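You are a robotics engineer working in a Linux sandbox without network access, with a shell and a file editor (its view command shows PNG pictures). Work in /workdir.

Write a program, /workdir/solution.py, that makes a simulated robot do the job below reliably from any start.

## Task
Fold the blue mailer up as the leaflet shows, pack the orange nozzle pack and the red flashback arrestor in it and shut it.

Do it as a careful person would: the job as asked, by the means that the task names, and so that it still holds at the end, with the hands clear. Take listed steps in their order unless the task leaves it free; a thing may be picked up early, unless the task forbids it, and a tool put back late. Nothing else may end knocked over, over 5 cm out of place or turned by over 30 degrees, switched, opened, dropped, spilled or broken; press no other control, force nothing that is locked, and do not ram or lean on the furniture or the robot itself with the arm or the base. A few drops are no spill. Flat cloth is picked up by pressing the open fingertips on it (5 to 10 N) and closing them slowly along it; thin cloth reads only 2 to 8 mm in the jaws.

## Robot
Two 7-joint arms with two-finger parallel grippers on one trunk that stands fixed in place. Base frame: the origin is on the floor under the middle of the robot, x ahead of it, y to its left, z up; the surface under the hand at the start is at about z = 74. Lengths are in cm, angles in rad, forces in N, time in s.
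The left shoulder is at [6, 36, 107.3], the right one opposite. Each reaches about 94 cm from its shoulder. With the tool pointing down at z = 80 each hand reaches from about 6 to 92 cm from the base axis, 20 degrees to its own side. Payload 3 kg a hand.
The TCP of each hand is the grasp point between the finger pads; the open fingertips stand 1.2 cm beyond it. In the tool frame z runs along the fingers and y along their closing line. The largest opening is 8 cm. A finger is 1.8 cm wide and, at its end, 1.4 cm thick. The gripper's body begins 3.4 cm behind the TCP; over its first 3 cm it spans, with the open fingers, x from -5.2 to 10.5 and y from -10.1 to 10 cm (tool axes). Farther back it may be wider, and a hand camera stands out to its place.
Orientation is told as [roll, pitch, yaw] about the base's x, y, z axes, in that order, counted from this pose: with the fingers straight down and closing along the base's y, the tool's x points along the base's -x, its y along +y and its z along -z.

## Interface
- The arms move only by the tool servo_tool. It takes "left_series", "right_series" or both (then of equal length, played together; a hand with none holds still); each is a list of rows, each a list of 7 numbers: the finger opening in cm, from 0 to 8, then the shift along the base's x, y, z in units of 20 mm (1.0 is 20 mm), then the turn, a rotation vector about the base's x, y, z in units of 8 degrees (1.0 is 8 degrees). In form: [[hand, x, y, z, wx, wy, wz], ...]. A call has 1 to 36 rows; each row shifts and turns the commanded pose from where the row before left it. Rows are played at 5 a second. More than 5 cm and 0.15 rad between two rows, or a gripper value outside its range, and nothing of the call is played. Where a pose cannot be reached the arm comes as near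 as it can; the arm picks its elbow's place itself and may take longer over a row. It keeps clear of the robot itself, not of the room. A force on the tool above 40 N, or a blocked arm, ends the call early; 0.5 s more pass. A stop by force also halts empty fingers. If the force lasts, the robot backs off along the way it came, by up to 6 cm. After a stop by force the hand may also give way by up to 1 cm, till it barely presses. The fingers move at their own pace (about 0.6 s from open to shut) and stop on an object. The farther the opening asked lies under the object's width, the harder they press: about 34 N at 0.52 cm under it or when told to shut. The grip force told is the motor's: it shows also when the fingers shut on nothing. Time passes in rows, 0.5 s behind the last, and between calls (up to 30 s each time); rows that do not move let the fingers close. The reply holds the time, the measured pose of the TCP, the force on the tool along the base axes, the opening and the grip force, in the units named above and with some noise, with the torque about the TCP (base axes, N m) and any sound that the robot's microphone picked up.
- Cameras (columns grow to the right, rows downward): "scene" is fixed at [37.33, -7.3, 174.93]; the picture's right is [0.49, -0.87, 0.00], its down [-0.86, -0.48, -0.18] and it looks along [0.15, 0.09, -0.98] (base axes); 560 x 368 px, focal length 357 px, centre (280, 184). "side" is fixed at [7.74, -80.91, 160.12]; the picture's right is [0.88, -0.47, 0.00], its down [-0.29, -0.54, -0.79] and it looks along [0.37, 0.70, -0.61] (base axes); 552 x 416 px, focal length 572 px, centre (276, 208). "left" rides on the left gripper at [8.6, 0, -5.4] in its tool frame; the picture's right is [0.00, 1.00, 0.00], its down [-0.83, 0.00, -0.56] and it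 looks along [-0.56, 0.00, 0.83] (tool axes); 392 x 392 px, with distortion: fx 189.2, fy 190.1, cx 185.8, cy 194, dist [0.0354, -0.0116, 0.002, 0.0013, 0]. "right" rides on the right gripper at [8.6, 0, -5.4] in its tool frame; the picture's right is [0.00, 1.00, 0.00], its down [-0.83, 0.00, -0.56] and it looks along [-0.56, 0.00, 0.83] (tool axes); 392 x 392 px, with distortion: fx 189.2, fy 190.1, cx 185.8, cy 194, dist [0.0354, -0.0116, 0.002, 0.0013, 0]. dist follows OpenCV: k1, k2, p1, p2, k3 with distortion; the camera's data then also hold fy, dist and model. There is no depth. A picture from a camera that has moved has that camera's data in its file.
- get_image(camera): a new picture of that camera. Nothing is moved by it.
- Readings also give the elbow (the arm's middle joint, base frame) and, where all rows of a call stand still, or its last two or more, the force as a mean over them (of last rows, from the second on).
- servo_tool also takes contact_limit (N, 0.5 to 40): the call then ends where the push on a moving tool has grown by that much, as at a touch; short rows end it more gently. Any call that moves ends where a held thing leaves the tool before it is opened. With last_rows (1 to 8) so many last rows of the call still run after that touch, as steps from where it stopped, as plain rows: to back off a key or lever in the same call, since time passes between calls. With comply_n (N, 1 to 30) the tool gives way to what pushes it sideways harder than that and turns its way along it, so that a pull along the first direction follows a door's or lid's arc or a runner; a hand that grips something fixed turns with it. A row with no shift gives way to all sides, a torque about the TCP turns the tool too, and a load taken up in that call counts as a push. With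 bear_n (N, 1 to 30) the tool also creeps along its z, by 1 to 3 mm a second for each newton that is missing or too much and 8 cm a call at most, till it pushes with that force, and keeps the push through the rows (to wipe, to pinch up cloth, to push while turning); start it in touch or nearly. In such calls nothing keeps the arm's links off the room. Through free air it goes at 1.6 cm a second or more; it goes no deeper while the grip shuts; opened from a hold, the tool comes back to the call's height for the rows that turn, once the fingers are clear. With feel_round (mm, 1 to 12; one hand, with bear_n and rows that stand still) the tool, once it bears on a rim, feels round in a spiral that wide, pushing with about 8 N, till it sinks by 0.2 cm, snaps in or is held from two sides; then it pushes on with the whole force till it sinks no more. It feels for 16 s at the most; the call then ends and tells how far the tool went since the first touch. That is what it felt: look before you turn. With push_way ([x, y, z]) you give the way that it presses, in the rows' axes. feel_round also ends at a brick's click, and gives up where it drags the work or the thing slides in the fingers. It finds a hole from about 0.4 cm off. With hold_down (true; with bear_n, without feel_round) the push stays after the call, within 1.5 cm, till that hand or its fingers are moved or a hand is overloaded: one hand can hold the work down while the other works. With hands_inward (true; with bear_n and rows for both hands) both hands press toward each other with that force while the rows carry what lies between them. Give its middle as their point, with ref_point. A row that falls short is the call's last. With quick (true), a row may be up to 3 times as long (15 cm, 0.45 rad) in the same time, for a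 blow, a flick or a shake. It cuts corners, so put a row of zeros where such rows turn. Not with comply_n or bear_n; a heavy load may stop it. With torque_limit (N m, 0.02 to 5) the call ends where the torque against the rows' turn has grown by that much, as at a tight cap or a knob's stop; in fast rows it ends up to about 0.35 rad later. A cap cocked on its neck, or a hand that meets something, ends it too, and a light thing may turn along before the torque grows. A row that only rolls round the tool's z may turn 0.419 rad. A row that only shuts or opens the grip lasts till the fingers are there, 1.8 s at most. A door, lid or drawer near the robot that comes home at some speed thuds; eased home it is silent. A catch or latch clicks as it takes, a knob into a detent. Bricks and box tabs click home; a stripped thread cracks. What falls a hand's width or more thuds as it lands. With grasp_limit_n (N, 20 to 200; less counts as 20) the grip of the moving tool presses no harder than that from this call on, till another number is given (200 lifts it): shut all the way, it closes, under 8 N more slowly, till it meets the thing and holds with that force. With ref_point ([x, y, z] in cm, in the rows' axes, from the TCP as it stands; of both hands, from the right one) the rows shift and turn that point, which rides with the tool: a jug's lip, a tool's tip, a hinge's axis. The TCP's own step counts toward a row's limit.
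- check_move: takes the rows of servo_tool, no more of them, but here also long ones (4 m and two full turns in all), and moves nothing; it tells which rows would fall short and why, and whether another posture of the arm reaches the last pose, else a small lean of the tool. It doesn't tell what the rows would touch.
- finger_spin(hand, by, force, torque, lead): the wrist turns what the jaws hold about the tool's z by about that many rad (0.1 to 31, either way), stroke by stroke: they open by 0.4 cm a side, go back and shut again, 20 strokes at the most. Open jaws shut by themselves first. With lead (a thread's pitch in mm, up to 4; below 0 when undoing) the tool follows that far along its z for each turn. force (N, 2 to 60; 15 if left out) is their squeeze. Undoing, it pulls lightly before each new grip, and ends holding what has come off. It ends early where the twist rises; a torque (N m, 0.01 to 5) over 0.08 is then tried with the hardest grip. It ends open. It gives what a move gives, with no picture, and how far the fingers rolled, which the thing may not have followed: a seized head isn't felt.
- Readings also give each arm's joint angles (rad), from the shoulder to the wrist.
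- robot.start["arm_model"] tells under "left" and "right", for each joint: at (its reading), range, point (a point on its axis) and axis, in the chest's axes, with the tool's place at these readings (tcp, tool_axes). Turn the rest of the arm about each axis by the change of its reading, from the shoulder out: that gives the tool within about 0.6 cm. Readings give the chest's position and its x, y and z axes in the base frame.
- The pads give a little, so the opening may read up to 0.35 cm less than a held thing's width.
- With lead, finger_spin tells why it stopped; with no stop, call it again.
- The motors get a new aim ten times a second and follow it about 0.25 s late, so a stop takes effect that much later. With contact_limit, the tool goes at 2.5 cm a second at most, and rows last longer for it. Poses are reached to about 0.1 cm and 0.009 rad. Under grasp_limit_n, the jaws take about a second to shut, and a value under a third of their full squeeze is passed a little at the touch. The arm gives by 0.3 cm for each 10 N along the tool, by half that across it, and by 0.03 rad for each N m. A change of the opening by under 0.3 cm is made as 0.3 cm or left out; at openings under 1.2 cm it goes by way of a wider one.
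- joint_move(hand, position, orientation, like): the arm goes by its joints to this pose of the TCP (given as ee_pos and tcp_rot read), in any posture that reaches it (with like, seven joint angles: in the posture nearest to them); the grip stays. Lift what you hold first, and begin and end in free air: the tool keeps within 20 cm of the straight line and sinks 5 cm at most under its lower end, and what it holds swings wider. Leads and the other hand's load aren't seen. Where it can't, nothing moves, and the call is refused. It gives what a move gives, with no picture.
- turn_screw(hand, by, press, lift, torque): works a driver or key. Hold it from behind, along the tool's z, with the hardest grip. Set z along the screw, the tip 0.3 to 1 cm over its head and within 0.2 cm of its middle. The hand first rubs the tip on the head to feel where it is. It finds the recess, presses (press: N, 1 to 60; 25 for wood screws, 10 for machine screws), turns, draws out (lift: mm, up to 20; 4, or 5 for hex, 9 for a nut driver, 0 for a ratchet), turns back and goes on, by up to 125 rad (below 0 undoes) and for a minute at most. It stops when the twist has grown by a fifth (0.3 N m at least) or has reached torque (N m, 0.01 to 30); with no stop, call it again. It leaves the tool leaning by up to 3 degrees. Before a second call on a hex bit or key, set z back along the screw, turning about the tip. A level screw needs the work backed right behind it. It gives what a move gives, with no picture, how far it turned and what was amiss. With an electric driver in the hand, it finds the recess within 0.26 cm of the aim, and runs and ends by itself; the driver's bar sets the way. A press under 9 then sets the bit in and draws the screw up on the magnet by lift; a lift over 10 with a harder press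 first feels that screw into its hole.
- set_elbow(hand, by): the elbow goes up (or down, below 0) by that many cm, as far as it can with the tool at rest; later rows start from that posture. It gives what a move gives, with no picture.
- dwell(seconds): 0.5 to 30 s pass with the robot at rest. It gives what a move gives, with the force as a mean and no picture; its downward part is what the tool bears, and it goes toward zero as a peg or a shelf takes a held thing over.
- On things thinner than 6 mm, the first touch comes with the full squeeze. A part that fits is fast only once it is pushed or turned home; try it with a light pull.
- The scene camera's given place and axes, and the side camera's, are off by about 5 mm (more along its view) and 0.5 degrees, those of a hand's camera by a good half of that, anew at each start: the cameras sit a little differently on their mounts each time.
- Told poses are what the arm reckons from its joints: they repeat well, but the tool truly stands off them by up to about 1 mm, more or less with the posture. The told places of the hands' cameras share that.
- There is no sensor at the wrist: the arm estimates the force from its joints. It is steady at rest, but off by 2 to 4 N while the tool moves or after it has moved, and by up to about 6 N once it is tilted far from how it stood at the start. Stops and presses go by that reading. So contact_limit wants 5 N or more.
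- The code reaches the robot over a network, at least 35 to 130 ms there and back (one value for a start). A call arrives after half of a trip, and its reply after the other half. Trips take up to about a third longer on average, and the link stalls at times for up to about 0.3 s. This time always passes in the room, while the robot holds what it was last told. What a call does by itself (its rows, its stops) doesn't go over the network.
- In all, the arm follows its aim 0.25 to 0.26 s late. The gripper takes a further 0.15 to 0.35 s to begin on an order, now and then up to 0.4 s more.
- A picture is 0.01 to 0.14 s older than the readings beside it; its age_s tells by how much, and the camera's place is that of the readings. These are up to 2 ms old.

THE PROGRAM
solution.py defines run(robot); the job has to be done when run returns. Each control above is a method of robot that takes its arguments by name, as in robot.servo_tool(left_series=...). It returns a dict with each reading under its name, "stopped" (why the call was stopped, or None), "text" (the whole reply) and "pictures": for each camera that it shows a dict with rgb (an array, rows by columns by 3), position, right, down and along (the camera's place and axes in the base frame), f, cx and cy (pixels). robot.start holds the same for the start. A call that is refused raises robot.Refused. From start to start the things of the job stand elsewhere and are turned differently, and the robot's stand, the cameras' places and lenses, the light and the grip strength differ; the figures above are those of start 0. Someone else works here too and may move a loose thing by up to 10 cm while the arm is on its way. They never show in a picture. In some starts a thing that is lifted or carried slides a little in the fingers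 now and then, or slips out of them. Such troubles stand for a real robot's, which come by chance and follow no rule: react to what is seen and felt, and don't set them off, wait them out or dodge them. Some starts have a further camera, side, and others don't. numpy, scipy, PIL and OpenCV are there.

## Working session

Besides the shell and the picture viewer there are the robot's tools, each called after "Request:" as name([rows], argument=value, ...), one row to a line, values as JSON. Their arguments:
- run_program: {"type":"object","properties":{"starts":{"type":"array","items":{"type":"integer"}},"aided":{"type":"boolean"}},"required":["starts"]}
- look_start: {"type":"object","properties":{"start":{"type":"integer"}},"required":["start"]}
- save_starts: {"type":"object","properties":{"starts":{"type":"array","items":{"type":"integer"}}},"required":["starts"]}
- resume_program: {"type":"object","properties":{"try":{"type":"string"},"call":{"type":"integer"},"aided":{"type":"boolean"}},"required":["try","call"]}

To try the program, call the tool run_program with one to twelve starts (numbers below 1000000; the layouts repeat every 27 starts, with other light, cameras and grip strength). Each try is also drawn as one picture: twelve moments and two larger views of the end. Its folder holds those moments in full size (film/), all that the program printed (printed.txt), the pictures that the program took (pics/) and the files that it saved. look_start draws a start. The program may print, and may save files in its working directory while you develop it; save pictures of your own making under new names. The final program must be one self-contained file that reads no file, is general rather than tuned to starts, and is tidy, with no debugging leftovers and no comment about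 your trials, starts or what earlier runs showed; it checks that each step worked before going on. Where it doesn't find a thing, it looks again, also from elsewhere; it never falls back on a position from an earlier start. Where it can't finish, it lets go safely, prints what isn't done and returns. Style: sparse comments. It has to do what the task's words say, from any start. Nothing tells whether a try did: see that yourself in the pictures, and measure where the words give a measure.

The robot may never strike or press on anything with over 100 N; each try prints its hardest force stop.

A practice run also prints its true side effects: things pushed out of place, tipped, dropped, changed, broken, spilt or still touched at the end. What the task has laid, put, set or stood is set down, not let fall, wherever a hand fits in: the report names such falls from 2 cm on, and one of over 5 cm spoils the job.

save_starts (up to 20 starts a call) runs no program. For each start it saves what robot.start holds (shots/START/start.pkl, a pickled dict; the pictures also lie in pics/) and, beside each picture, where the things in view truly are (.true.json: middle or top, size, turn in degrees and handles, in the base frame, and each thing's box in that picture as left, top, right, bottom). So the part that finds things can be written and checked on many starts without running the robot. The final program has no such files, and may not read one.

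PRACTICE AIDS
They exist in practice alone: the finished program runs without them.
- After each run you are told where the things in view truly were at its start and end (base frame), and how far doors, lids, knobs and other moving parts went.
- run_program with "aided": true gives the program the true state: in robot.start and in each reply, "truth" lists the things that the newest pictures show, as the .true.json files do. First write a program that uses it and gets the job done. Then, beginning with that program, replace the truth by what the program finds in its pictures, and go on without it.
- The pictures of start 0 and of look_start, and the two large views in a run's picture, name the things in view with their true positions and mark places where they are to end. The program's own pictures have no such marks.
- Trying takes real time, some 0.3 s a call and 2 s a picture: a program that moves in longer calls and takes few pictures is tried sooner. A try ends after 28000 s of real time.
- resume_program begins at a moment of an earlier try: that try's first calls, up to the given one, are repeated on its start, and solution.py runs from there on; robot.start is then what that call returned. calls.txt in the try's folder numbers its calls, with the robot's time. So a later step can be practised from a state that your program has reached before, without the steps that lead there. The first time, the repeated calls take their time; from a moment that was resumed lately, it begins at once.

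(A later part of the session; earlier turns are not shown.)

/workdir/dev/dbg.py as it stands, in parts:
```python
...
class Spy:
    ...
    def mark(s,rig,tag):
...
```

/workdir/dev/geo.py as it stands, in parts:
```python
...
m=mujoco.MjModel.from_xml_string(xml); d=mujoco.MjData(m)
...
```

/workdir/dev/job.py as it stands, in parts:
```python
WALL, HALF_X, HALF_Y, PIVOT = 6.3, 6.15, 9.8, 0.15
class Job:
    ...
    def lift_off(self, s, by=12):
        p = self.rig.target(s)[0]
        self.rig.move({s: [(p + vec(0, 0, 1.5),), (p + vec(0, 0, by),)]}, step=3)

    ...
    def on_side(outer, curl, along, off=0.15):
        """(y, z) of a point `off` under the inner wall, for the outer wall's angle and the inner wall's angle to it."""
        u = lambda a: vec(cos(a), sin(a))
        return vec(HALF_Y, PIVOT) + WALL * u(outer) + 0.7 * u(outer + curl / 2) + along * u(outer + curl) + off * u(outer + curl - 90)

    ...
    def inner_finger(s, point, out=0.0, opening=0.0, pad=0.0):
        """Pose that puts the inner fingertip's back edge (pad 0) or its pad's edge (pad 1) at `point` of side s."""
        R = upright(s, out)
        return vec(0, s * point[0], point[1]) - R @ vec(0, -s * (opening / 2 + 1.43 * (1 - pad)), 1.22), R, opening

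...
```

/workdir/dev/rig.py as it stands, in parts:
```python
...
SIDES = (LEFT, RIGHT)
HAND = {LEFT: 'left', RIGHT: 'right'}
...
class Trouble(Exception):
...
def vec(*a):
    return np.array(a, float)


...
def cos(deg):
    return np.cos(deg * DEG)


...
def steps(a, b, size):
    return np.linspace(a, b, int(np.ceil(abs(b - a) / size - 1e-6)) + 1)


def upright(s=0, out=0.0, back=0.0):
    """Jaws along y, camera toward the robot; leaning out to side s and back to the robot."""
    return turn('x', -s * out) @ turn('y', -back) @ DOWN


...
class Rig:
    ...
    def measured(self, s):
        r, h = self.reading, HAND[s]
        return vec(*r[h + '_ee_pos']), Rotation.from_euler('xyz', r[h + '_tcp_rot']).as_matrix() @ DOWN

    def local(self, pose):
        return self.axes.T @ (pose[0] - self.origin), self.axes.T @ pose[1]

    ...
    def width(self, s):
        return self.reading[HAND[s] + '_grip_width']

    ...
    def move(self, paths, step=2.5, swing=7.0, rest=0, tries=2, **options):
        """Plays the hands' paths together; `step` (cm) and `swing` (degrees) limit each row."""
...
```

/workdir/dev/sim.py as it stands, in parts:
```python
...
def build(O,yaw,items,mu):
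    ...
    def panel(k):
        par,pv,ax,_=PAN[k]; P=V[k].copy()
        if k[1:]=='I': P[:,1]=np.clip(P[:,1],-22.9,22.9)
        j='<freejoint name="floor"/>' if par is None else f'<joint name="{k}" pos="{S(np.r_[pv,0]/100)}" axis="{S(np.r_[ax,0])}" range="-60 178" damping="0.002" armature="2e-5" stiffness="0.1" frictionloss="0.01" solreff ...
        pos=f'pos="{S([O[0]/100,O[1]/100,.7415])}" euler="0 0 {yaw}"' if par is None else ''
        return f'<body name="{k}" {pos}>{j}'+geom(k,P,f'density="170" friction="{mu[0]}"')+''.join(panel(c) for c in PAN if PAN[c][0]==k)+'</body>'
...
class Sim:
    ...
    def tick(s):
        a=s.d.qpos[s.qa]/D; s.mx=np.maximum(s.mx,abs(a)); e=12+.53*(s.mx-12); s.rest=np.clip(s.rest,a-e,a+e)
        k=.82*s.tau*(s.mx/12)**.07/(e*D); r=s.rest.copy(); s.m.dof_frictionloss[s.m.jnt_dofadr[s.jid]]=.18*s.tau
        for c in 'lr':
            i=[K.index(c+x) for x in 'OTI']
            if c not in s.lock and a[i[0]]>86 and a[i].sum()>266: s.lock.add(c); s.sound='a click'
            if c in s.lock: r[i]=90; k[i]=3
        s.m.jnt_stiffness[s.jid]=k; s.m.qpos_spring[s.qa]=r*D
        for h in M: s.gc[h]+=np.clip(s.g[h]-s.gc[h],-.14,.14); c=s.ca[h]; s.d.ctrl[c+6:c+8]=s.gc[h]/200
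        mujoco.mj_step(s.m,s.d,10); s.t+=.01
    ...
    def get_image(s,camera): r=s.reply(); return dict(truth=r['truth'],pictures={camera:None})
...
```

```bash
cd /workdir; python3 - <<'EOF'
s=open('dev/sim.py').read()
s=s.replace("r=s.rest.copy(); s.m.dof_frictionloss[s.m.jnt_dofadr[s.jid]]=.18*s.tau","s.sl=np.clip(getattr(s,'sl',a-1.5),a-1.5,a+1.5); k2=.18*s.tau/(1.5*D); r=(k*s.rest+k2*s.sl)/(k+k2); k=k+k2")
s=s.replace(' frictionloss="0.01" solreffriction="0.004 1" solimpfriction="0.999 0.9999 0.001"','').replace("getattr(s,'sl',a-1.5)","getattr(s,'sl',a+1.5*np.sign(a))")
open('dev/sim.py','w').write(s)
EOF
dev/mm 0 'side(1)' B=90,Lid=-30,lBe=95,rBe=95,lFe=95,rFe=95,F=82 | sed -E 's/r.tip.\|F=[0-9]+//g' | grep -v clr
```

```text
[3] pinched 0.29 F=89 B=71 Lid=-30 lFe=90 lBe=90 rFe=90 rBe=90 @47.5,8.0,0.0 y0 ||  
[6] height 0.25  @47.4,8.1,0.0 y0 ||  
[7] height 0.09  ||  
[8] S push le0.03,0.18,0.01 re-0.03,-0.15,0.03  @47.3,7.8,0.0 y0 ||  
[9] S lift 12 lO=11 lT=11 lI=10 ||  
[10] S lift 24 lO=21 lT=17 || l.tip-|lI=3  
[11] S lift 36 lO=32 lT=19 @47.3,7.9,0.0 y0 || l.tip-|lI=2.2  
[12] S lift 48 lO=43 || l.tip-|lI=2.0  
[14] S rest lO=18 lT=7 lI=2 ||  
[15] S beside  ||  
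[16] S 48 re-0.04,-0.11,0.04 lO=40 lT=21 lI=10 @47.3,7.7,0.0 y-0 || l.shank-|lI=20 l.tip-|lI=13  
[17] S 90 lBe=96 lO=90 lT=36 lI=12 @47.3,7.8,0.0 y-0 || l.tip-|lI=3.0 lO|lFe=4 lT|lBe=1.1  
[18] S 100 le-0.02,0.01,0.16 lT=42 lI=59 || l.tip+|lO=3 lBe|lI=18 lO|lFe=4 lT|lBe=1.5  
[19] S 140 lBe=90 lT=28 lI=104 @47.4,7.8,-0.0 y-0 || l.tip+|lO=1.6 l.tip-|lI=16 lBe|lI=113 lO|lBe=0.3 lO|lFe=1.4 lT|lBe=135  
[20] S 174 le-0.28,-0.19,0.67 lI=131 @47.2,7.9,0.0 y0 || l.tip+|lO=27 l.tip-|lI=26 lBe|lI=225 lFe|lI=4 lO|lBe=8 lO|lFe=0.4 lT|lBe=185  
[21] S pinch le-0.05,-0.06,0.32 lT=43 lI=133 @47.4,7.9,0.0 y0 || l.tip+|lO=46 l.tip-|lI=50 lBe|lI=272 lFe|lI=100 lO|lFe=13 lT|lBe=316  
[26] parked F=78 B=70 Lid=-28 lFe=89 lBe=87 lO=45 lT=22 lI=76 rFe=90 rBe=90 @47.5,8.1,0.0 y1 || l.tip+|lO=8 l.tip-|lI=14 lBe|lI=162 lFe|lI=8 lO|lBe=10 lO|lFe=1.4 lT|lBe=292  
== done side(1) calls 26
```

Request:
resume_program(try="032_start0", call=76, aided=true)

```text
start 0: the program ran to its end; ended at 281 s after 19 calls; force stops 0; side effects: mailer front is still touched; mailer left side is still touched; mailer left inner is still touched; picture: runs/034_start0/film.png
truly, at the start (base frame, cm): blue mailer middle [47.5, 8.0, 74.1], turned -90.0 degrees; orange nozzle pack middle [52.2, 41.3, 74.9], turned 89.0 degrees; blue mailer inside top [47.9, 8.0, 74.3], turned -90.0 degrees; red flashback arrestor middle [57.6, -24.7, 75.0], turned -64.0 degrees; blue mailer left inner wall middle [47.5, 27.9, 74.1], turned to 0.0 degrees (shut 90.0, open 0.0); blue mailer left wall top middle [47.5, 24.5, 74.1], turned to 0.0 degrees (shut 90.0, open 0.0); blue mailer right wall top middle [47.5, -8.5, 74.1], turned to 0.0 degrees (shut 90.0, open 0.0); blue mailer right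 outer wall middle [47.5, -5.0, 74.1], turned to 0.0 degrees (shut 90.0, open 0.0); blue mailer right inner wall middle [47.5, -11.9, 74.1], turned to 0.0 degrees (shut 90.0, open 0.0); blue mailer left outer wall middle [47.5, 21.0, 74.1], turned to 0.0 degrees (shut 90.0, open 0.0); blue mailer left front ear middle [38.3, 20.3, 74.1], turned to -0.0 degrees (shut 90.0, open 0.0); blue mailer right back ear middle [56.7, -4.2, 74.1], turned to 0.0 degrees (shut 90.0, open 0.0); blue mailer right front ear middle [38.3, -4.2, 74.1], turned to -0.0 degrees (shut 90.0, open 0.0); blue mailer left back ear middle [56.7, 20.3, 74.1], turned to 0.0 degrees (shut 90.0, open 0.0); blue mailer back wall middle [56.8, 8.0, 74.1], turned to -0.0 degrees (shut 90.0, open 0.0); blue mailer front wall middle [38.2, 8.0, 74.1], turned to 0.0 degrees (shut 90.0, open 0.0)
truly, at the end (base frame, cm): blue mailer middle [48.4, 8.0, 74.2], turned -86.0 degrees; orange nozzle pack middle [52.2, 41.3, 74.9], turned 89.0 degrees; blue mailer inside top [48.8, 8.0, 74.3], turned -86.0 degrees; red flashback arrestor middle [57.6, -24.7, 75.0], turned -64.0 degrees; blue mailer left wall top middle [47.8, 17.8, 80.8], turned to 29.4 degrees (shut 90.0, open 0.0); blue mailer left inner wall middle [47.9, 15.4, 78.9], turned to 105.3 degrees (shut 90.0, open 0.0); blue mailer left outer wall middle [47.8, 17.9, 77.3], turned to 89.1 degrees (shut 90.0, open 0.0); blue mailer left front ear middle [44.4, 17.0, 77.2], turned to 95.3 degrees (shut 90.0, open 0.0); blue mailer left back ear middle [52.1, 17.8, 77.8], turned to 89.3 degrees (shut 90.0, open 0.0); blue mailer right front ear middle [45.6, -1.5, 77.2], turned to 94.6 degrees (shut 90.0, open 0.0); blue mailer front wall middle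 [42.3, 7.6, 77.3], turned to 89.9 degrees (shut 90.0, open 0.0); blue mailer right back ear middle [53.3, -0.9, 77.8], turned to 95.3 degrees (shut 90.0, open 0.0); blue mailer right outer wall middle [49.3, -5.0, 74.2], turned to 0.1 degrees (shut 90.0, open 0.0); blue mailer back wall middle [55.4, 8.5, 77.2], turned to 74.9 degrees (shut 90.0, open 0.0); blue mailer left lid wing middle [60.0, 19.8, 84.3], turned to 0.3 degrees (shut 90.0, open 0.0); blue mailer right wall top middle [49.5, -8.4, 74.2], turned to -0.4 degrees (shut 90.0, open 0.0)
truly, parts that move: blue mailer left inner wall turns from 90 (shut) to 0 (open) degrees: 0 at the start, -1.3 to 105.3 on the way, 105.3 at the end; blue mailer left wall top turns from 90 (shut) to 0 (open) degrees: 0 at the start, -0.5 to 53.6 on the way, 29.4 at the end; blue mailer right wall top turns from 90 (shut) to 0 (open) degrees: 0 at the start, -0.4 to 0 on the way, -0.4 at the end; blue mailer right outer wall turns from 90 (shut) to 0 (open) degrees: 0 at the start, 0 to 0.1 on the way, 0.1 at the end; blue mailer right inner wall turns from 90 (shut) to 0 (open) degrees: 0 at the start, 0 to 0.4 on the way, 0.3 at the end; blue mailer left outer wall turns from 90 (shut) to 0 (open) degrees: 0 at the start, 0 to 90.7 on the way, 89.1 at the end; blue mailer left front ear turns from 90 (shut) to 0 (open) degrees: -0 at the start, -0 to 98.3 on the way, 95.3 at the end; blue mailer right back ear turns from 90 (shut) to 0 (open) degrees: 0 at the start, 0 to 95.4 on the way, 95.3 at the end
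[3] pinched 0.28 F=90 B=77 Lid=-34 lFe=95 lBe=95 rFe=95 rBe=95 @48.4,8.2,-0.1 y4
[6] height 0.31  @48.4,8.2,0.0 y4
[7] height 0.08  @48.4,8.1,0.0 y4
[8] S push re0.02,-0.12,0.03 B=75 @48.4,8.0,0.0 y4
[9] S lift 12 lO=12 lT=10 lI=10
[10] S lift 24 lO=21 lT=15 lI=14
[11] S lift 36 lO=33 @48.4,8.1,0.0 y4
[12] S lift 48 le-0.05,-0.12,-0.02 lO=12 lT=0 lI=-1 @48.4,8.2,0.0 y4
[14] S rest  @48.4,8.1,0.0 y4
[15] S beside 
[16] S 48 lO=44 lT=16 lI=9
[17] S 90 re-0.01,-0.11,0.03 lFe=98 lO=91 lT=35 lI=13 @48.4,8.0,0.0 y4
[18] S 100 le-0.11,0.01,0.15 lBe=98 lT=54 lI=44 @48.4,8.1,-0.1 y4
  NOTE stopped in row 7 (left hand): the held thing left the tool; the commanded pose is now the measured one
[19] TROUBLE lFe=95 lBe=89 lO=89 lT=30 lI=105 @48.4,8.0,0.0 y4
TROUBLE stopped in row 7 (left hand): the held thing left the tool; the commanded pose is now the measured one
```

```bash
cd /workdir; ls; ls dev; wc -l dev/*.py; cat dev/rig.py
```

```text
__pycache__
dev
pics
runs
shots
solution.py
start0
tr.py
viz
cam.py
chk.py
dbg.py
e1.py
e2.py
e3.py
e4.py
e5.py
e6.py
e7.py
e8.py
geo.py
job.py
kin.py
lib.py
m.py
mk.sh
mm
rig.py
sim.py
t.py
v.py
view.py
x1.py
   17 dev/cam.py
   28 dev/chk.py
   56 dev/dbg.py
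   24 dev/e1.py
   37 dev/e2.py
   23 dev/e3.py
   26 dev/e4.py
   14 dev/e5.py
   22 dev/e6.py
   19 dev/e7.py
   29 dev/e8.py
  110 dev/geo.py
  253 dev/job.py
   25 dev/kin.py
   90 dev/lib.py
   12 dev/m.py
  134 dev/rig.py
  122 dev/sim.py
    4 dev/t.py
   18 dev/v.py
   40 dev/view.py
   17 dev/x1.py
 1120 total
import re

import numpy as np
import cv2
from scipy.spatial.transform import Rotation

DEG = np.pi / 180
TABLE = 74.0
LEFT, RIGHT = 1, -1
SIDES = (LEFT, RIGHT)
HAND = {LEFT: 'left', RIGHT: 'right'}
DOWN = np.diag([-1.0, 1.0, -1.0])


class Trouble(Exception):
    pass


def vec(*a):
    return np.array(a, float)


def turn(axis, deg):
    return Rotation.from_rotvec(np.eye(3)['xyz'.index(axis)] * deg * DEG).as_matrix()


def cos(deg):
    return np.cos(deg * DEG)


def sin(deg):
    return np.sin(deg * DEG)


def steps(a, b, size):
    return np.linspace(a, b, int(np.ceil(abs(b - a) / size - 1e-6)) + 1)


def upright(s=0, out=0.0, back=0.0):
    """Jaws along y, camera toward the robot; leaning out to side s and back to the robot."""
    return turn('x', -s * out) @ turn('y', -back) @ DOWN


def sideways(s, out):
    """Jaws along x, camera on top; leaning out to side s."""
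    return turn('x', -s * out) @ turn('z', 90 * s) @ DOWN


def tip(R, opening, way):
    """Offset from the TCP of the fingertip corner (or edge) that leads along `way`."""
    pts = np.array([[x, y, 1.22] for x in (-0.9, 0.9) for y in (-opening / 2 - 1.43, opening / 2 + 1.43)]) @ R.T
    lead = pts @ way
    return pts[lead > lead.max() - 0.01].mean(0)


class Rig:
    """Moves the hands through (position, rotation, opening) waypoints given in the mailer's frame."""

    def __init__(self, robot):
        self.robot = robot
        self.reading = robot.start
        self.origin, self.axes = vec(50, 0, TABLE), np.eye(3)
        self.aim = {s: self.measured(s) for s in SIDES}
        self.opening = {s: float(np.clip(self.width(s), 0, 8)) for s in SIDES}

    def measured(self, s):
        r, h = self.reading, HAND[s]
        return vec(*r[h + '_ee_pos']), Rotation.from_euler('xyz', r[h + '_tcp_rot']).as_matrix() @ DOWN

    def local(self, pose):
        return self.axes.T @ (pose[0] - self.origin), self.axes.T @ pose[1]

    def pose(self, s):
        return self.local(self.measured(s))

    def target(self, s):
        return self.local(self.aim[s])

    def width(self, s):
        return self.reading[HAND[s] + '_grip_width']

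    def trim(self, *sides):
        """Counts further moves from where the hands truly are, which cancels their standing error."""
        self.aim.update({s: self.measured(s) for s in sides})

    def wait(self, seconds):
        self.reading = self.robot.dwell(seconds=seconds)

    def move(self, paths, step=2.5, swing=7.0, rest=0, tries=2, **options):
        """Plays the hands' paths together; `step` (cm) and `swing` (degrees) limit each row."""
        paths = {s: p if isinstance(p, list) else [p] for s, p in paths.items()}
        now = {s: (*self.aim[s], self.opening[s]) for s in paths}
        rows, reached = {s: [] for s in paths}, {s: [] for s in paths}
        for i in range(max(map(len, paths.values()))):
            legs = {}
            for s, path in paths.items():
                p, R, g = (*path[min(i, len(path) - 1)], None, None)[:3]
                p = now[s][0] if p is None else self.origin + self.axes @ p
                R = now[s][1] if R is None else self.axes @ R
                legs[s] = (p - now[s][0], Rotation.from_matrix(R @ now[s][1].T).as_rotvec(), now[s][2] if g is None else g)
            n = max(max(np.linalg.norm(d) / step, np.linalg.norm(w) / DEG / swing) for d, w, _ in legs.values())
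            n = max(1, int(np.ceil(n - 1e-6)))
            for s, (d, w, g) in legs.items():
                for _ in range(n):
                    now[s] = (now[s][0] + d / n, Rotation.from_rotvec(w / n).as_matrix() @ now[s][1], float(g))
                    rows[s].append([float(x) for x in (g, *(d / n / 2), *(w / n / DEG / 8))])
                    reached[s].append(now[s])
        for s in paths:
            rows[s] += [[now[s][2]] + [0.0] * 6] * rest
            reached[s] += [now[s]] * rest
        total = len(rows[s])
        for a in range(0, total, 36):
            self.reading = self.robot.servo_tool(**{HAND[s] + '_series': rows[s][a:a + 36] for s in paths}, **options)
            for s in paths:
                *self.aim[s], self.opening[s] = reached[s][min(a + 36, total) - 1]
            why = self.reading['stopped']
            if 'out of reach' in self.reading['text']:
                self.trim(*paths)
                raise Trouble('a pose was out of reach')
            if not why:
                continue
            still = {s: self.target(s) for s in SIDES if s not in paths}
            self.trim(*SIDES)
            if 'contact_limit' in options and 'passed its limit' not in why:
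                return True
            row = re.search(r'row (\d+)', why)
            if not (tries and row and any(HAND[s] + ' hand' in why for s in still)):
                raise Trouble(why)
            # A jolt on the hand that only holds: it bears down again and the rest is played.
            self.move(still, step=0.3, rest=1, tries=0)
            left_over = {s: [(*self.local(w[:2]), w[2]) for w in reached[s][a + max(int(row[1]) - 2, 0):]] for s in paths}
            return self.move(left_over, step, swing, 0, tries - 1, **options)
        return False
```

```bash
cd /workdir; cat dev/job.py; cat dev/dbg.py; cat dev/mk.sh; cat dev/mm
```

```text
WALL, HALF_X, HALF_Y, PIVOT = 6.3, 6.15, 9.8, 0.15


class Job:
    def __init__(self, robot):
        self.rig = Rig(robot)
        self.ang = {}

    def park(self, *sides):
        self.rig.move({s: (*self.rig.local((vec(45, self.rig.origin[1] + 27 * s, 102), DOWN)), 8) for s in sides or SIDES}, step=4)

    def hover(self, s, x, y, R, z=0.3, opening=8, above=12):
        """Brings the fingertips just over the place where they are to hold the card down."""
        p = vec(x, y, z + 0.5) - tip(R, opening, vec(0, 0, -1))
        self.rig.move({s: [(p + vec(0, 0, above), R, opening), (p,)]}, step=4, rest=1)
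        self.rig.trim(s)
        self.spot = p

    def press(self, s):
        self.rig.move({s: (self.spot - vec(0, 0, 1.1),)}, step=0.3, rest=1)

    def lift_off(self, s, by=12):
        p = self.rig.target(s)[0]
        self.rig.move({s: [(p + vec(0, 0, 1.5),), (p + vec(0, 0, by),)]}, step=3)

    def land(self, s, p):
        """Brings the fingertip to just over the table."""
        rig = self.rig
        rig.move({s: (p + vec(0, 0, 0.6),)}, step=1, rest=1)
        rig.trim(s)
        for height in (0.25, 0.09):
            rig.move({s: (p + vec(0, 0, height),)}, step=0.08, rest=1)
            self.mark('height %.2f' % (rig.pose(s)[0][2] - p[2]))
            rig.trim(s)
        return 0.07

    def prime_back_wall(self):
        """Lifts the lid by the rear edge of its left wing, so that a finger fits under it."""
        rig = self.rig
        R = turn('z', 25) @ sideways(LEFT, 35)
        corner = tip(R, 0, vec(-0.95, -0.3, -1))
        def at(a, push, lift=0.0):
            r = 17.0 - push
            return vec(HALF_X + r * cos(a), 10.4, lift + r * sin(a) + PIVOT * sin(a)) - corner, R, 0
        rig.move({LEFT: [(at(0, -1, 14)[0] + vec(-4, 6, 0), R, 0), at(0, -1, 3)]}, step=4)
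        dz = self.land(LEFT, at(0, -0.7)[0])
        rig.move({LEFT: at(0, 0.6, dz)}, step=0.2)
        self.mark('B push')
        rig.move({LEFT: [at(a, 0.6, dz) for a in steps(2, 56, 4)]}, step=1.2)
        self.mark('B 56')
        rig.move({LEFT: [at(a, 0.6, dz) for a in steps(52, 40, 4)] + [at(36, -1.2), (at(36, -1.5)[0] + vec(0, 9, 3),)]}, step=1.5)
        self.mark('B rest')

    def wing_pose(self, s, wall, lid, tilt=0.0):
        """Hand on the lid's wing, for these angles of the back wall to the floor, and of lid and floor to the table."""
        along = lambda a: vec(cos(a), 0, sin(a))
        p = vec(-HALF_X, 12.6 * s, PIVOT) + 2 * HALF_X * along(tilt) + WALL * along(wall + tilt) + 7.3 * along(lid)
        return p, turn('y', 90 - lid) @ sideways(s, 55)

    def crease_back_wall(self, goal=150):
        rig = self.rig
        R = turn('y', 20) @ sideways(LEFT, 50)
        rig.move({LEFT: [(vec(16.5, 21, 9), R, 8), (vec(16.8, 18, 3.6),)]})
        rig.move({LEFT: (vec(16.8, 14.6, 3.6),)}, step=0.5)
        self.mark('B under')
        path = []
        for a in steps(20, 68, 6):
            outside = vec(0, np.interp(a, (26, 60), (2, 0)), 0)
            path.append((self.wing_pose(LEFT, a - 3, a + 3)[0] + outside, R, np.interp(a, (20, 68), (8, 1.5))))
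        rig.move({LEFT: path}, step=0.8)
        self.mark('B scoop')
        rig.move({LEFT: (None, None, 0)}, rest=3)
        self.mark('B grip')
        lid = lambda b: min(b + 6, 95)
        rig.move({LEFT: [self.wing_pose(LEFT, b, lid(b)) for b in steps(65, 135, 6)]}, step=1.2)
        self.mark('B 135')
        rig.move({LEFT: self.wing_pose(LEFT, goal, 95)}, step=0.3, rest=1)
        self.mark('B over')
        rig.wait(8)
        rig.move({LEFT: [self.wing_pose(LEFT, b, np.interp(b, (83, goal), (60, 95))) for b in steps(goal, 83, 6)]}, step=1.2)
        self.mark('B back')

    def prime_front_wall(self):
        """Holds the front wall flat and tilts the floor up by the lid, which sets the crease between them."""
        rig = self.rig
        self.lift_off(RIGHT, 2)
        self.hover(RIGHT, -8.6, -2, upright(back=22), above=1.5)
        self.press(RIGHT)
        self.mark('F held')
        at = lambda a: self.wing_pose(LEFT, 83, min(60 + a, 80), a)
        rig.move({LEFT: [at(a) for a in steps(0, 62, 5)]}, step=1.5, rest=3)
        self.mark('F tilt')
        rig.wait(4)
        rig.move({LEFT: [at(a) for a in steps(62, 32, 5)]}, step=1.5)
        self.lift_off(RIGHT, 4)
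        rig.move({LEFT: [at(a) for a in steps(32, 0, 5)]}, step=1.0)
        self.mark('F down')
        self.lift_off(RIGHT, 8)
        rig.move({LEFT: (None, None, 3)}, rest=3)
        p, R = rig.target(LEFT)
        rig.move({LEFT: (p - 7 * R[:, 2],)})
        self.mark('B free')

    def back_wall(self):
        self.park()
        self.look()
        self.hover(RIGHT, -4.2, 0, upright(back=22))
        self.press(RIGHT)
        self.prime_back_wall()
        self.crease_back_wall()
        self.prime_front_wall()
        self.park()
        self.mark('parked')

    def front_wall(self, goal=150):
        rig = self.rig
        self.look()
        self.hover(LEFT, 0.8, 14.0, upright(back=-5))
        self.press(LEFT)
        R = turn('y', -25) @ sideways(RIGHT, 40)
        def at(a, r=5.0):
            inward = vec(sin(a), 0, cos(a))
            return vec(-HALF_X - r * cos(a), -5.5, PIVOT + r * sin(a)) - 0.15 * inward - tip(R, 0, vec(1, 0, -0.6)), R, 0
        p = at(13, 7)[0]
        rig.move({RIGHT: [(p + vec(1, 0, 11), R, 0), (p + vec(0, 0, 4),), (p,)]}, step=3, rest=1)
        rig.trim(RIGHT)
        self.mark('F under')
        rig.move({RIGHT: [at(a, np.interp(a, (16, 30, 60), (5.6, 5.4, 5.0))) for a in steps(16, 70, 8)]}, step=0.5)
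        self.mark('F 70')
        rig.move({RIGHT: [at(a) for a in steps(78, 134, 8)]}, step=1)
        self.mark('F 134')
        rig.move({RIGHT: at(goal)}, step=0.3, rest=1)
        self.mark('F over')
        rig.wait(8)
        rig.move({RIGHT: [at(a) for a in steps(goal, 70, 8)] + [(at(70)[0] + vec(-1, -3, 6),)]}, step=1.2)
        self.mark('F free')
        self.lift_off(LEFT)
        self.park()
        self.mark('parked')

    def ear_pose(self, s, end, a):
        """One finger behind the front (end -1) or back (end 1) ear of side s at its angle a; from 90 on, the other backs the wall."""
        R = turn('y', np.interp(a, (-20, 40), (-15, 0)) if end > 0 else 0) @ sideways(s, 60)
        r = np.interp(a, (20, 90, 130), (4.3, 3.8, 3.0))
        wall = HALF_X + np.interp(a, (90, 150), (0.4, 0.1))
        face = wall - r * sin(a) + 0.15 * cos(a)
        pad = face + 1.43 * np.interp(a, (80, 110), (1, 0))
        backing = wall + np.interp(a, (90, 150), (0.9, 0.15))
        opening = np.interp(a, (50, 80), (0, 1)) * max(backing - pad, 0)
        y = 9.5 + r * cos(a) + 0.15 * sin(a)
        return vec(end * (pad + opening / 2), s * (y + 1.51), 3.3), R, opening

    def ear(self, s, end, goal=165):
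        rig = self.rig
        at = lambda a: self.ear_pose(s, end, a)
        p, R, _ = at(-38 if end > 0 else -28)
        rig.move({s: [(p + vec(0, 7 * s, 8), R, 0), (p + vec(0, 3.5 * s, 1.5),), (p,)]}, step=3, rest=1)
        rig.trim(s)
        self.mark('E behind')
        for b in (40, 90, 130, goal):
            rig.move({s: [at(a) for a in steps(b - (50 if b < 100 else 35), b, 10)]}, step=0.6, rest=2)
            self.mark('E %d' % b)
        rig.wait(3)
        rig.move({s: [at(a) for a in steps(goal, 80, 10)] + [(at(80)[0] + vec(0, 3 * s, 0),), (at(80)[0] + vec(0, 8 * s, 2.5),)]}, step=1)
        self.mark('E free')

    def ears(self, s):
        self.look()
        self.hover(-s, 0, -s * 19, sideways(-s, 30))
        self.press(-s)
        self.ear(s, -1)
        self.ear(s, 1)
        self.lift_off(-s)
        self.park()
        self.mark('parked')

    @staticmethod
    def on_side(outer, curl, along, off=0.15):
        """(y, z) of a point `off` under the inner wall, for the outer wall's angle and the inner wall's angle to it."""
        u = lambda a: vec(cos(a), sin(a))
        return vec(HALF_Y, PIVOT) + WALL * u(outer) + 0.7 * u(outer + curl / 2) + along * u(outer + curl) + off * u(outer + curl - 90)

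    @staticmethod
    def inner_finger(s, point, out=0.0, opening=0.0, pad=0.0):
        """Pose that puts the inner fingertip's back edge (pad 0) or its pad's edge (pad 1) at `point` of side s."""
        R = upright(s, out)
        return vec(0, s * point[0], point[1]) - R @ vec(0, -s * (opening / 2 + 1.43 * (1 - pad)), 1.22), R, opening

    def pinch_front(self, s):
        """Holds the mailer by the top of its front wall."""
        rig = self.rig
        R, p = sideways(s, 38), vec(-HALF_X - 0.15, 5.3 * s, 6.1)
        rig.move({s: [(p + vec(-0.5, 5 * s, 12), R, 4.5), (p + vec(-0.5, 0, 3),)]}, step=4, rest=1)
        rig.trim(s)
        rig.move({s: [(p + vec(-0.5, 0, 0),), (p, None, 2.5)]}, step=0.8)
        rig.move({s: (None, None, 0)}, rest=4)
        self.mark('pinched %.2f' % rig.width(s))

    def let_go(self, s):
        self.rig.move({s: (None, None, 3)}, rest=4)
        self.lift_off(s)

    def prime_side(self, s):
        """Lifts the side by its edge, so that a finger fits under it."""
        rig = self.rig
        def at(outer, push):
            curl = np.interp(outer, (0, 12, 20), (0, 20, 24))
            chord = outer + curl / 2
            return self.inner_finger(s, self.on_side(outer, curl, 6.2, 0.08) - push * vec(cos(chord), sin(chord)))
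        p, R, _ = self.inner_finger(s, (24, 0))
        rig.move({s: [(p + vec(0, 0, 12), R, 0), (p + vec(0, 0, 3),)]}, step=4)
        self.land(s, p)
        rig.move({s: at(0, 0.5)}, step=0.15)
        self.mark('S push')
        for c0, c1 in ((2, 12), (15, 24), (27, 36), (39, 48)):
            rig.move({s: [at(c, 0.45) for c in steps(c0, c1, 3)]}, step=0.6)
            self.mark('S lift %d' % c1)
        rig.wait(3)
        rig.move({s: [at(c, 0.45) for c in steps(44, 24, 5)] + [at(20, -2)]}, step=1)
        self.mark('S rest')

    def roll_side(self, s):
        rig = self.rig
        rho = 3.0
        at = lambda o, c, along, out: self.inner_finger(s, self.on_side(o, c, along), out)
        rig.move({s: [at(10, 0, 9, 20), at(8, 0, 7.5, 20)]}, step=1.5)
        self.mark('S beside')
        rig.move({s: [at(o, 0.4 * o - 3, np.interp(o, (8, 40), (6, rho)), np.interp(o, (8, 24), (20, 33))) for o in steps(8, 48, 5)]}, step=0.6)
        self.mark('S 48')
        rig.move({s: [at(o, np.interp(o, (48, 80, 92), (16, 20, 50)), rho, 33) for o in steps(54, 92, 6)]}, step=0.8)
        self.mark('S 90')
        def backed(c):
            out = np.interp(c, (90, 170), (33, 0))
            point = self.on_side(92, c, rho)
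            return self.inner_finger(s, point, out, (HALF_Y + np.interp(c, (50, 90), (1.0, 0.1)) - point[0]) / cos(out), 1)
        for c0, c1 in ((60, 100), (108, 140), (146, 174)):
            rig.move({s: [backed(c) for c in steps(c0, c1, 7)]}, step=0.4, rest=1)
            self.mark(f'S {c1}')
        rig.move({s: (vec(0, s * 9.45, 4.4), upright(), 0)}, rest=4)
        self.mark('S pinch')
        self.let_go(s)

    def side(self, s):
        self.look()
        self.pinch_front(-s)
        self.prime_side(s)
        self.roll_side(s)
        self.let_go(-s)
        self.park()
        self.mark('parked')


import pickle
np.set_printoptions(precision=2, suppress=True, linewidth=200)
SH={'blue mailer front wall':'F','blue mailer back wall':'B','blue mailer lid':'Lid','blue mailer tuck flap':'T'}
for s_,c_ in (('left','l'),('right','r')):
    SH.update({f'blue mailer {s_} front ear':c_+'Fe',f'blue mailer {s_} back ear':c_+'Be',f'blue mailer {s_} outer wall':c_+'O',f'blue mailer {s_} wall top':c_+'T',f'blue mailer {s_} inner wall':c_+'I',f'blue mailer {s_} lid wing':c_+'W'})
class Spy:
    def __init__(s,robot,split=0):
        s.e={}; s.shown={}; s.w=''; s.r=robot; s.start=robot.start; s.Refused=robot.Refused; s.mock=type(robot).__name__=='Sim'; s.log=[]; s.tag=''; s.tr={}; s.n=0; s.split=split; s.last=robot.start; s.O0=None; s.done=0; s.see(robot.start)
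    def see(s,r):
        s.cur={t['name']:t for t in r.get('truth',[])}; s.tr.update(s.cur)
        if 'left_ee_pos' not in r: return r
        s.last=r; m=s.tr.get('blue mailer')
        ex=[l for l in r.get('text','').split('\n') if l and not l.startswith(('left_','right_','clock','chest','left joints','right joints','stops so far'))]
        if ex and s.n and 'as was asked' not in ex[0]: print('  NOTE',' '.join(ex)[:160])
        if m and not s.mock:
            s.O0=s.O0 or m['centre']
            s.log.append(dict(tag='',t=r['clock'],q={h:np.array(r[h+'_joint angles']) for h in('left','right')},pose={h:(np.array(r[h+'_ee_pos']),Rotation.from_euler('xyz',r[h+'_tcp_rot']).as_matrix()@DOWN) for h in('left','right')},g={h:r[h+'_grip_width'] for h in('left','right')},floor=(turn('z',m['yaw']+90),np.array(m['centre'])),ang=s.ang(),O0=s.O0,truth=s.cur))
        return r
    def ang(s): return {SH[k]:s.tr[k]['now'] for k in SH if k in s.tr}
    def __getattr__(s,name):
        def f(**k):
            s.n+=1; return s.see(getattr(s.r,name)(**k))
        return f
    def mark(s,rig,tag):
        log=s.r.log if s.mock else s.log
        for e in log[s.done:]: e['tag']=tag
        s.done=len(log); m=s.tr.get('blue mailer'); o=f"[{s.n}] {tag}"
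        for x in SIDES:
            e=rig.pose(x)[0]-rig.target(x)[0]
            if np.abs(e).max()>.1 and np.abs(e-s.e.get(x,0)).max()>.07: o+=f" {HAND[x][0]}e"+','.join('%.2f'%v for v in e)
            s.e[x]=e
        ch={k:a for k,a in s.ang().items() if abs(a-s.shown.get(k,0))>1.5 or (tag=='parked' and abs(a)>1.5)}; s.shown.update(ch)
        o+=' '+' '.join(f"{k}={a:.0f}"+('' if any(SH.get(n)==k for n in s.cur) else '?') for k,a in ch.items())
        w=' @%.1f,%.1f,%.1f y%.0f'%(*(np.array(m['centre'])-[0,0,74.15]),m['yaw']+90)+(f" t{m['tilt']}" if m['tilt'] else '')
        if w!=s.w: o+=w
        s.w=w
        print(o+(' || '+s.r.report() if s.mock else ''))
def truth_look(job,*a,**k):
    spy=job.rig.robot; m=spy.tr['blue mailer']; job.rig.origin=vec(*m['centre'][:2],TABLE); job.rig.axes=turn('z',m['yaw']+90); job.ang.update(spy.ang())
def expect(job,**k):
    spy=job.rig.robot
    for n,v in k.items():
        if any(SH.get(x)==n for x in spy.cur) and spy.ang()[n]<v: raise Trouble('expected %s>%s'%(n,v))
def debug(robot,stages):
    spy=Spy(robot); Job.mark=lambda j,t:spy.mark(j.rig,t); Job.look=truth_look; Job.expect=expect
    job=Job(spy); job.look()
    try:
        for st in stages:
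            eval('job.'+st) if '(' in st else getattr(job,st)()
            print('== done',st,'calls',spy.n)
            if spy.mock: robot.dump(f'/workdir/viz/{st.split("(")[0]}.state')
    except Trouble as e:
        job.mark('TROUBLE'); print('TROUBLE',str(e)[:150])
    finally:
        pickle.dump(robot.log if spy.mock else spy.log,open('/workdir/viz/mock.pkl' if spy.mock else 'log.pkl','wb'))
#!/bin/sh
cd /workdir; cat dev/rig.py dev/job.py dev/dbg.py $2 > solution.py
printf "def run(robot):\n    debug(robot,'''%s'''.split(';'))\n" "$1" >> solution.py
#!/bin/sh
cd /workdir; python3 dev/m.py "$@" | sed -E 's/ [lr]e-?0.0[0-9],-?0.0[0-9],0.[5-7][0-9]//; s/[lr].tip[+-]\|(floor|rI|lI)=([4-9]|10)( |$)//g' | cut -c1-220
```

```bash
cd /workdir; cat runs/034_start0/printed.txt; tail -25 runs/034_start0/calls.txt | cut -c1-200
```

```text
[3] pinched 0.28 F=90 B=77 Lid=-34 lFe=95 lBe=95 rFe=95 rBe=95 @48.4,8.2,-0.1 y4
[6] height 0.31  @48.4,8.2,0.0 y4
[7] height 0.08  @48.4,8.1,0.0 y4
[8] S push re0.02,-0.12,0.03 B=75 @48.4,8.0,0.0 y4
[9] S lift 12 lO=12 lT=10 lI=10
[10] S lift 24 lO=21 lT=15 lI=14
[11] S lift 36 lO=33 @48.4,8.1,0.0 y4
[12] S lift 48 le-0.05,-0.12,-0.02 lO=12 lT=0 lI=-1 @48.4,8.2,0.0 y4
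[14] S rest  @48.4,8.1,0.0 y4
[15] S beside 
[16] S 48 lO=44 lT=16 lI=9
[17] S 90 re-0.01,-0.11,0.03 lFe=98 lO=91 lT=35 lI=13 @48.4,8.0,0.0 y4
[18] S 100 le-0.11,0.01,0.15 lBe=98 lT=54 lI=44 @48.4,8.1,-0.1 y4
  NOTE stopped in row 7 (left hand): the held thing left the tool; the commanded pose is now the measured one
[19] TROUBLE lFe=95 lBe=89 lO=89 lT=30 lI=105 @48.4,8.0,0.0 y4
TROUBLE stopped in row 7 (left hand): the held thing left the tool; the commanded pose is now the measured one
71 215.3 s servo_tool
72 218.0 s servo_tool
73 221.6 s dwell
74 226.0 s servo_tool
75 227.6 s servo_tool
76 231.3 s servo_tool
77 235.5 s servo_tool
78 237.6 s servo_tool
79 239.6 s servo_tool
80 241.6 s servo_tool
81 243.0 s servo_tool
82 244.8 s servo_tool
83 246.2 s servo_tool
84 248.8 s servo_tool
85 251.4 s servo_tool
86 253.6 s servo_tool
87 255.8 s servo_tool
88 258.0 s servo_tool
89 261.6 s dwell
90 264.6 s servo_tool
91 266.6 s servo_tool
92 271.4 s servo_tool
93 275.6 s servo_tool
94 278.2 s servo_tool
95 280.8 s servo_tool
```

View /workdir/runs/034_start0/film.png

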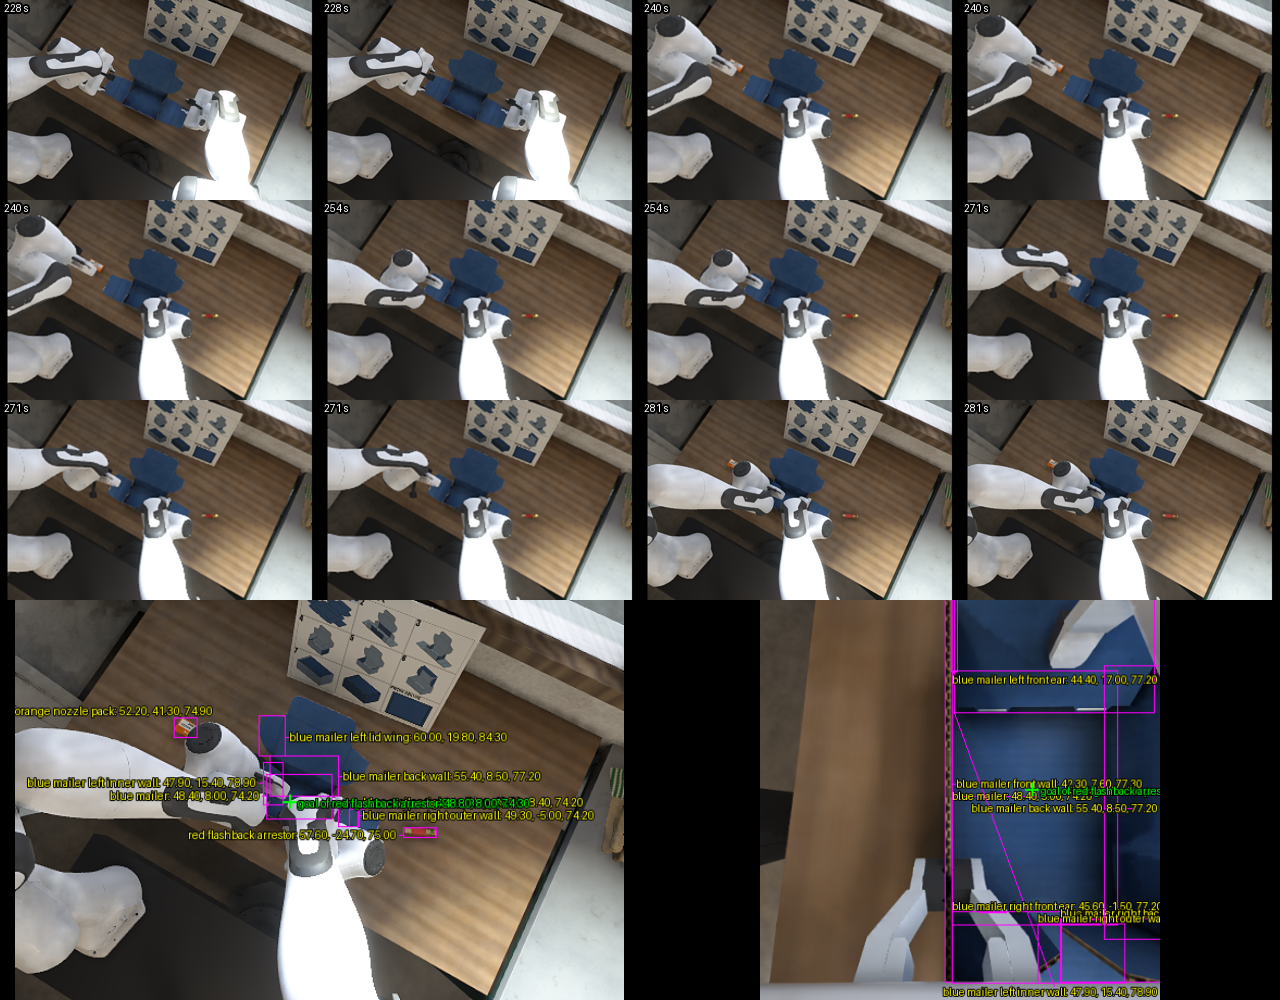

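View /workdir/start0/pics/000_side.png

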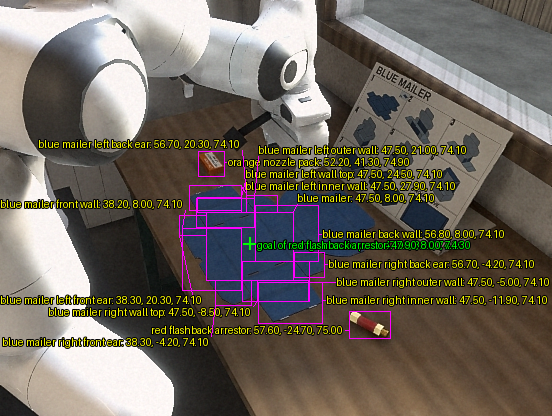

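```bash
cd /workdir; python3 - <<'E'
import re
s=open('dev/rig.py').read()
old=s[s.index("            row = re.search"):s.index("        return False")]
new='''            row = re.search(r'row (\\d+)', why)
            jolted = any(HAND[s] + ' hand' in why for s in still)
            brushed = 'left the tool' in why and not self.carrying
            if not (tries and row and (jolted or brushed)):
                raise Trouble(why)
            if still:
                self.move(still, step=0.3, rest=1, tries=0)
            left_over = {s: [(*self.local(w[:2]), w[2]) for w in reached[s][a + max(int(row[1]) - 2, 0):]] for s in paths}
            return self.move(left_over, step, swing, 0, tries - 1, **options)
'''
s=s.replace(old,new).replace("        self.aim = {s: self.measured(s) for s in SIDES}\n","        self.aim = {s: self.measured(s) for s in SIDES}\n        self.carrying = False\n").replace('tries=2','tries=4')
open('dev/rig.py','w').write(s)
E
cat > dev/x1.py <<'E'
def x1(self,s=1):
    rig=self.rig; rho=3.0; rig.opening[-s]=0
    def backed(c):
        out = np.interp(c, (90, 170), (33, 0))
        point = self.on_side(92, c, rho)
        return self.inner_finger(s, point, out, (HALF_Y + np.interp(c, (50, 90), (1.0, 0.1)) - point[0]) / cos(out), 1)
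    for c0, c1 in ((140,147),(153,160),(167,174)):
        rig.move({s: [backed(c) for c in steps(c0, c1, 7)]}, step=0.4, rest=1)
        self.mark(f'S {c1} w%.2f'%rig.width(s)); rig.robot.get_image(camera='right')
    rig.move({s: (vec(0, s * 9.45, 4.4), upright(), 0)}, rest=4)
    self.mark('S pinch w%.2f'%rig.width(s)); print(rig.reading['text'][-300:]);rig.robot.get_image(camera='right')
    rig.move({s: (None, None, 3)}, rest=4); self.mark('open')
    self.lift_off(s); self.mark('off');rig.robot.get_image(camera='right');rig.robot.get_image(camera='left')
Job.x1=x1
E
sh dev/mk.sh 'x1' dev/x1.py
```

```text
(no output)
```

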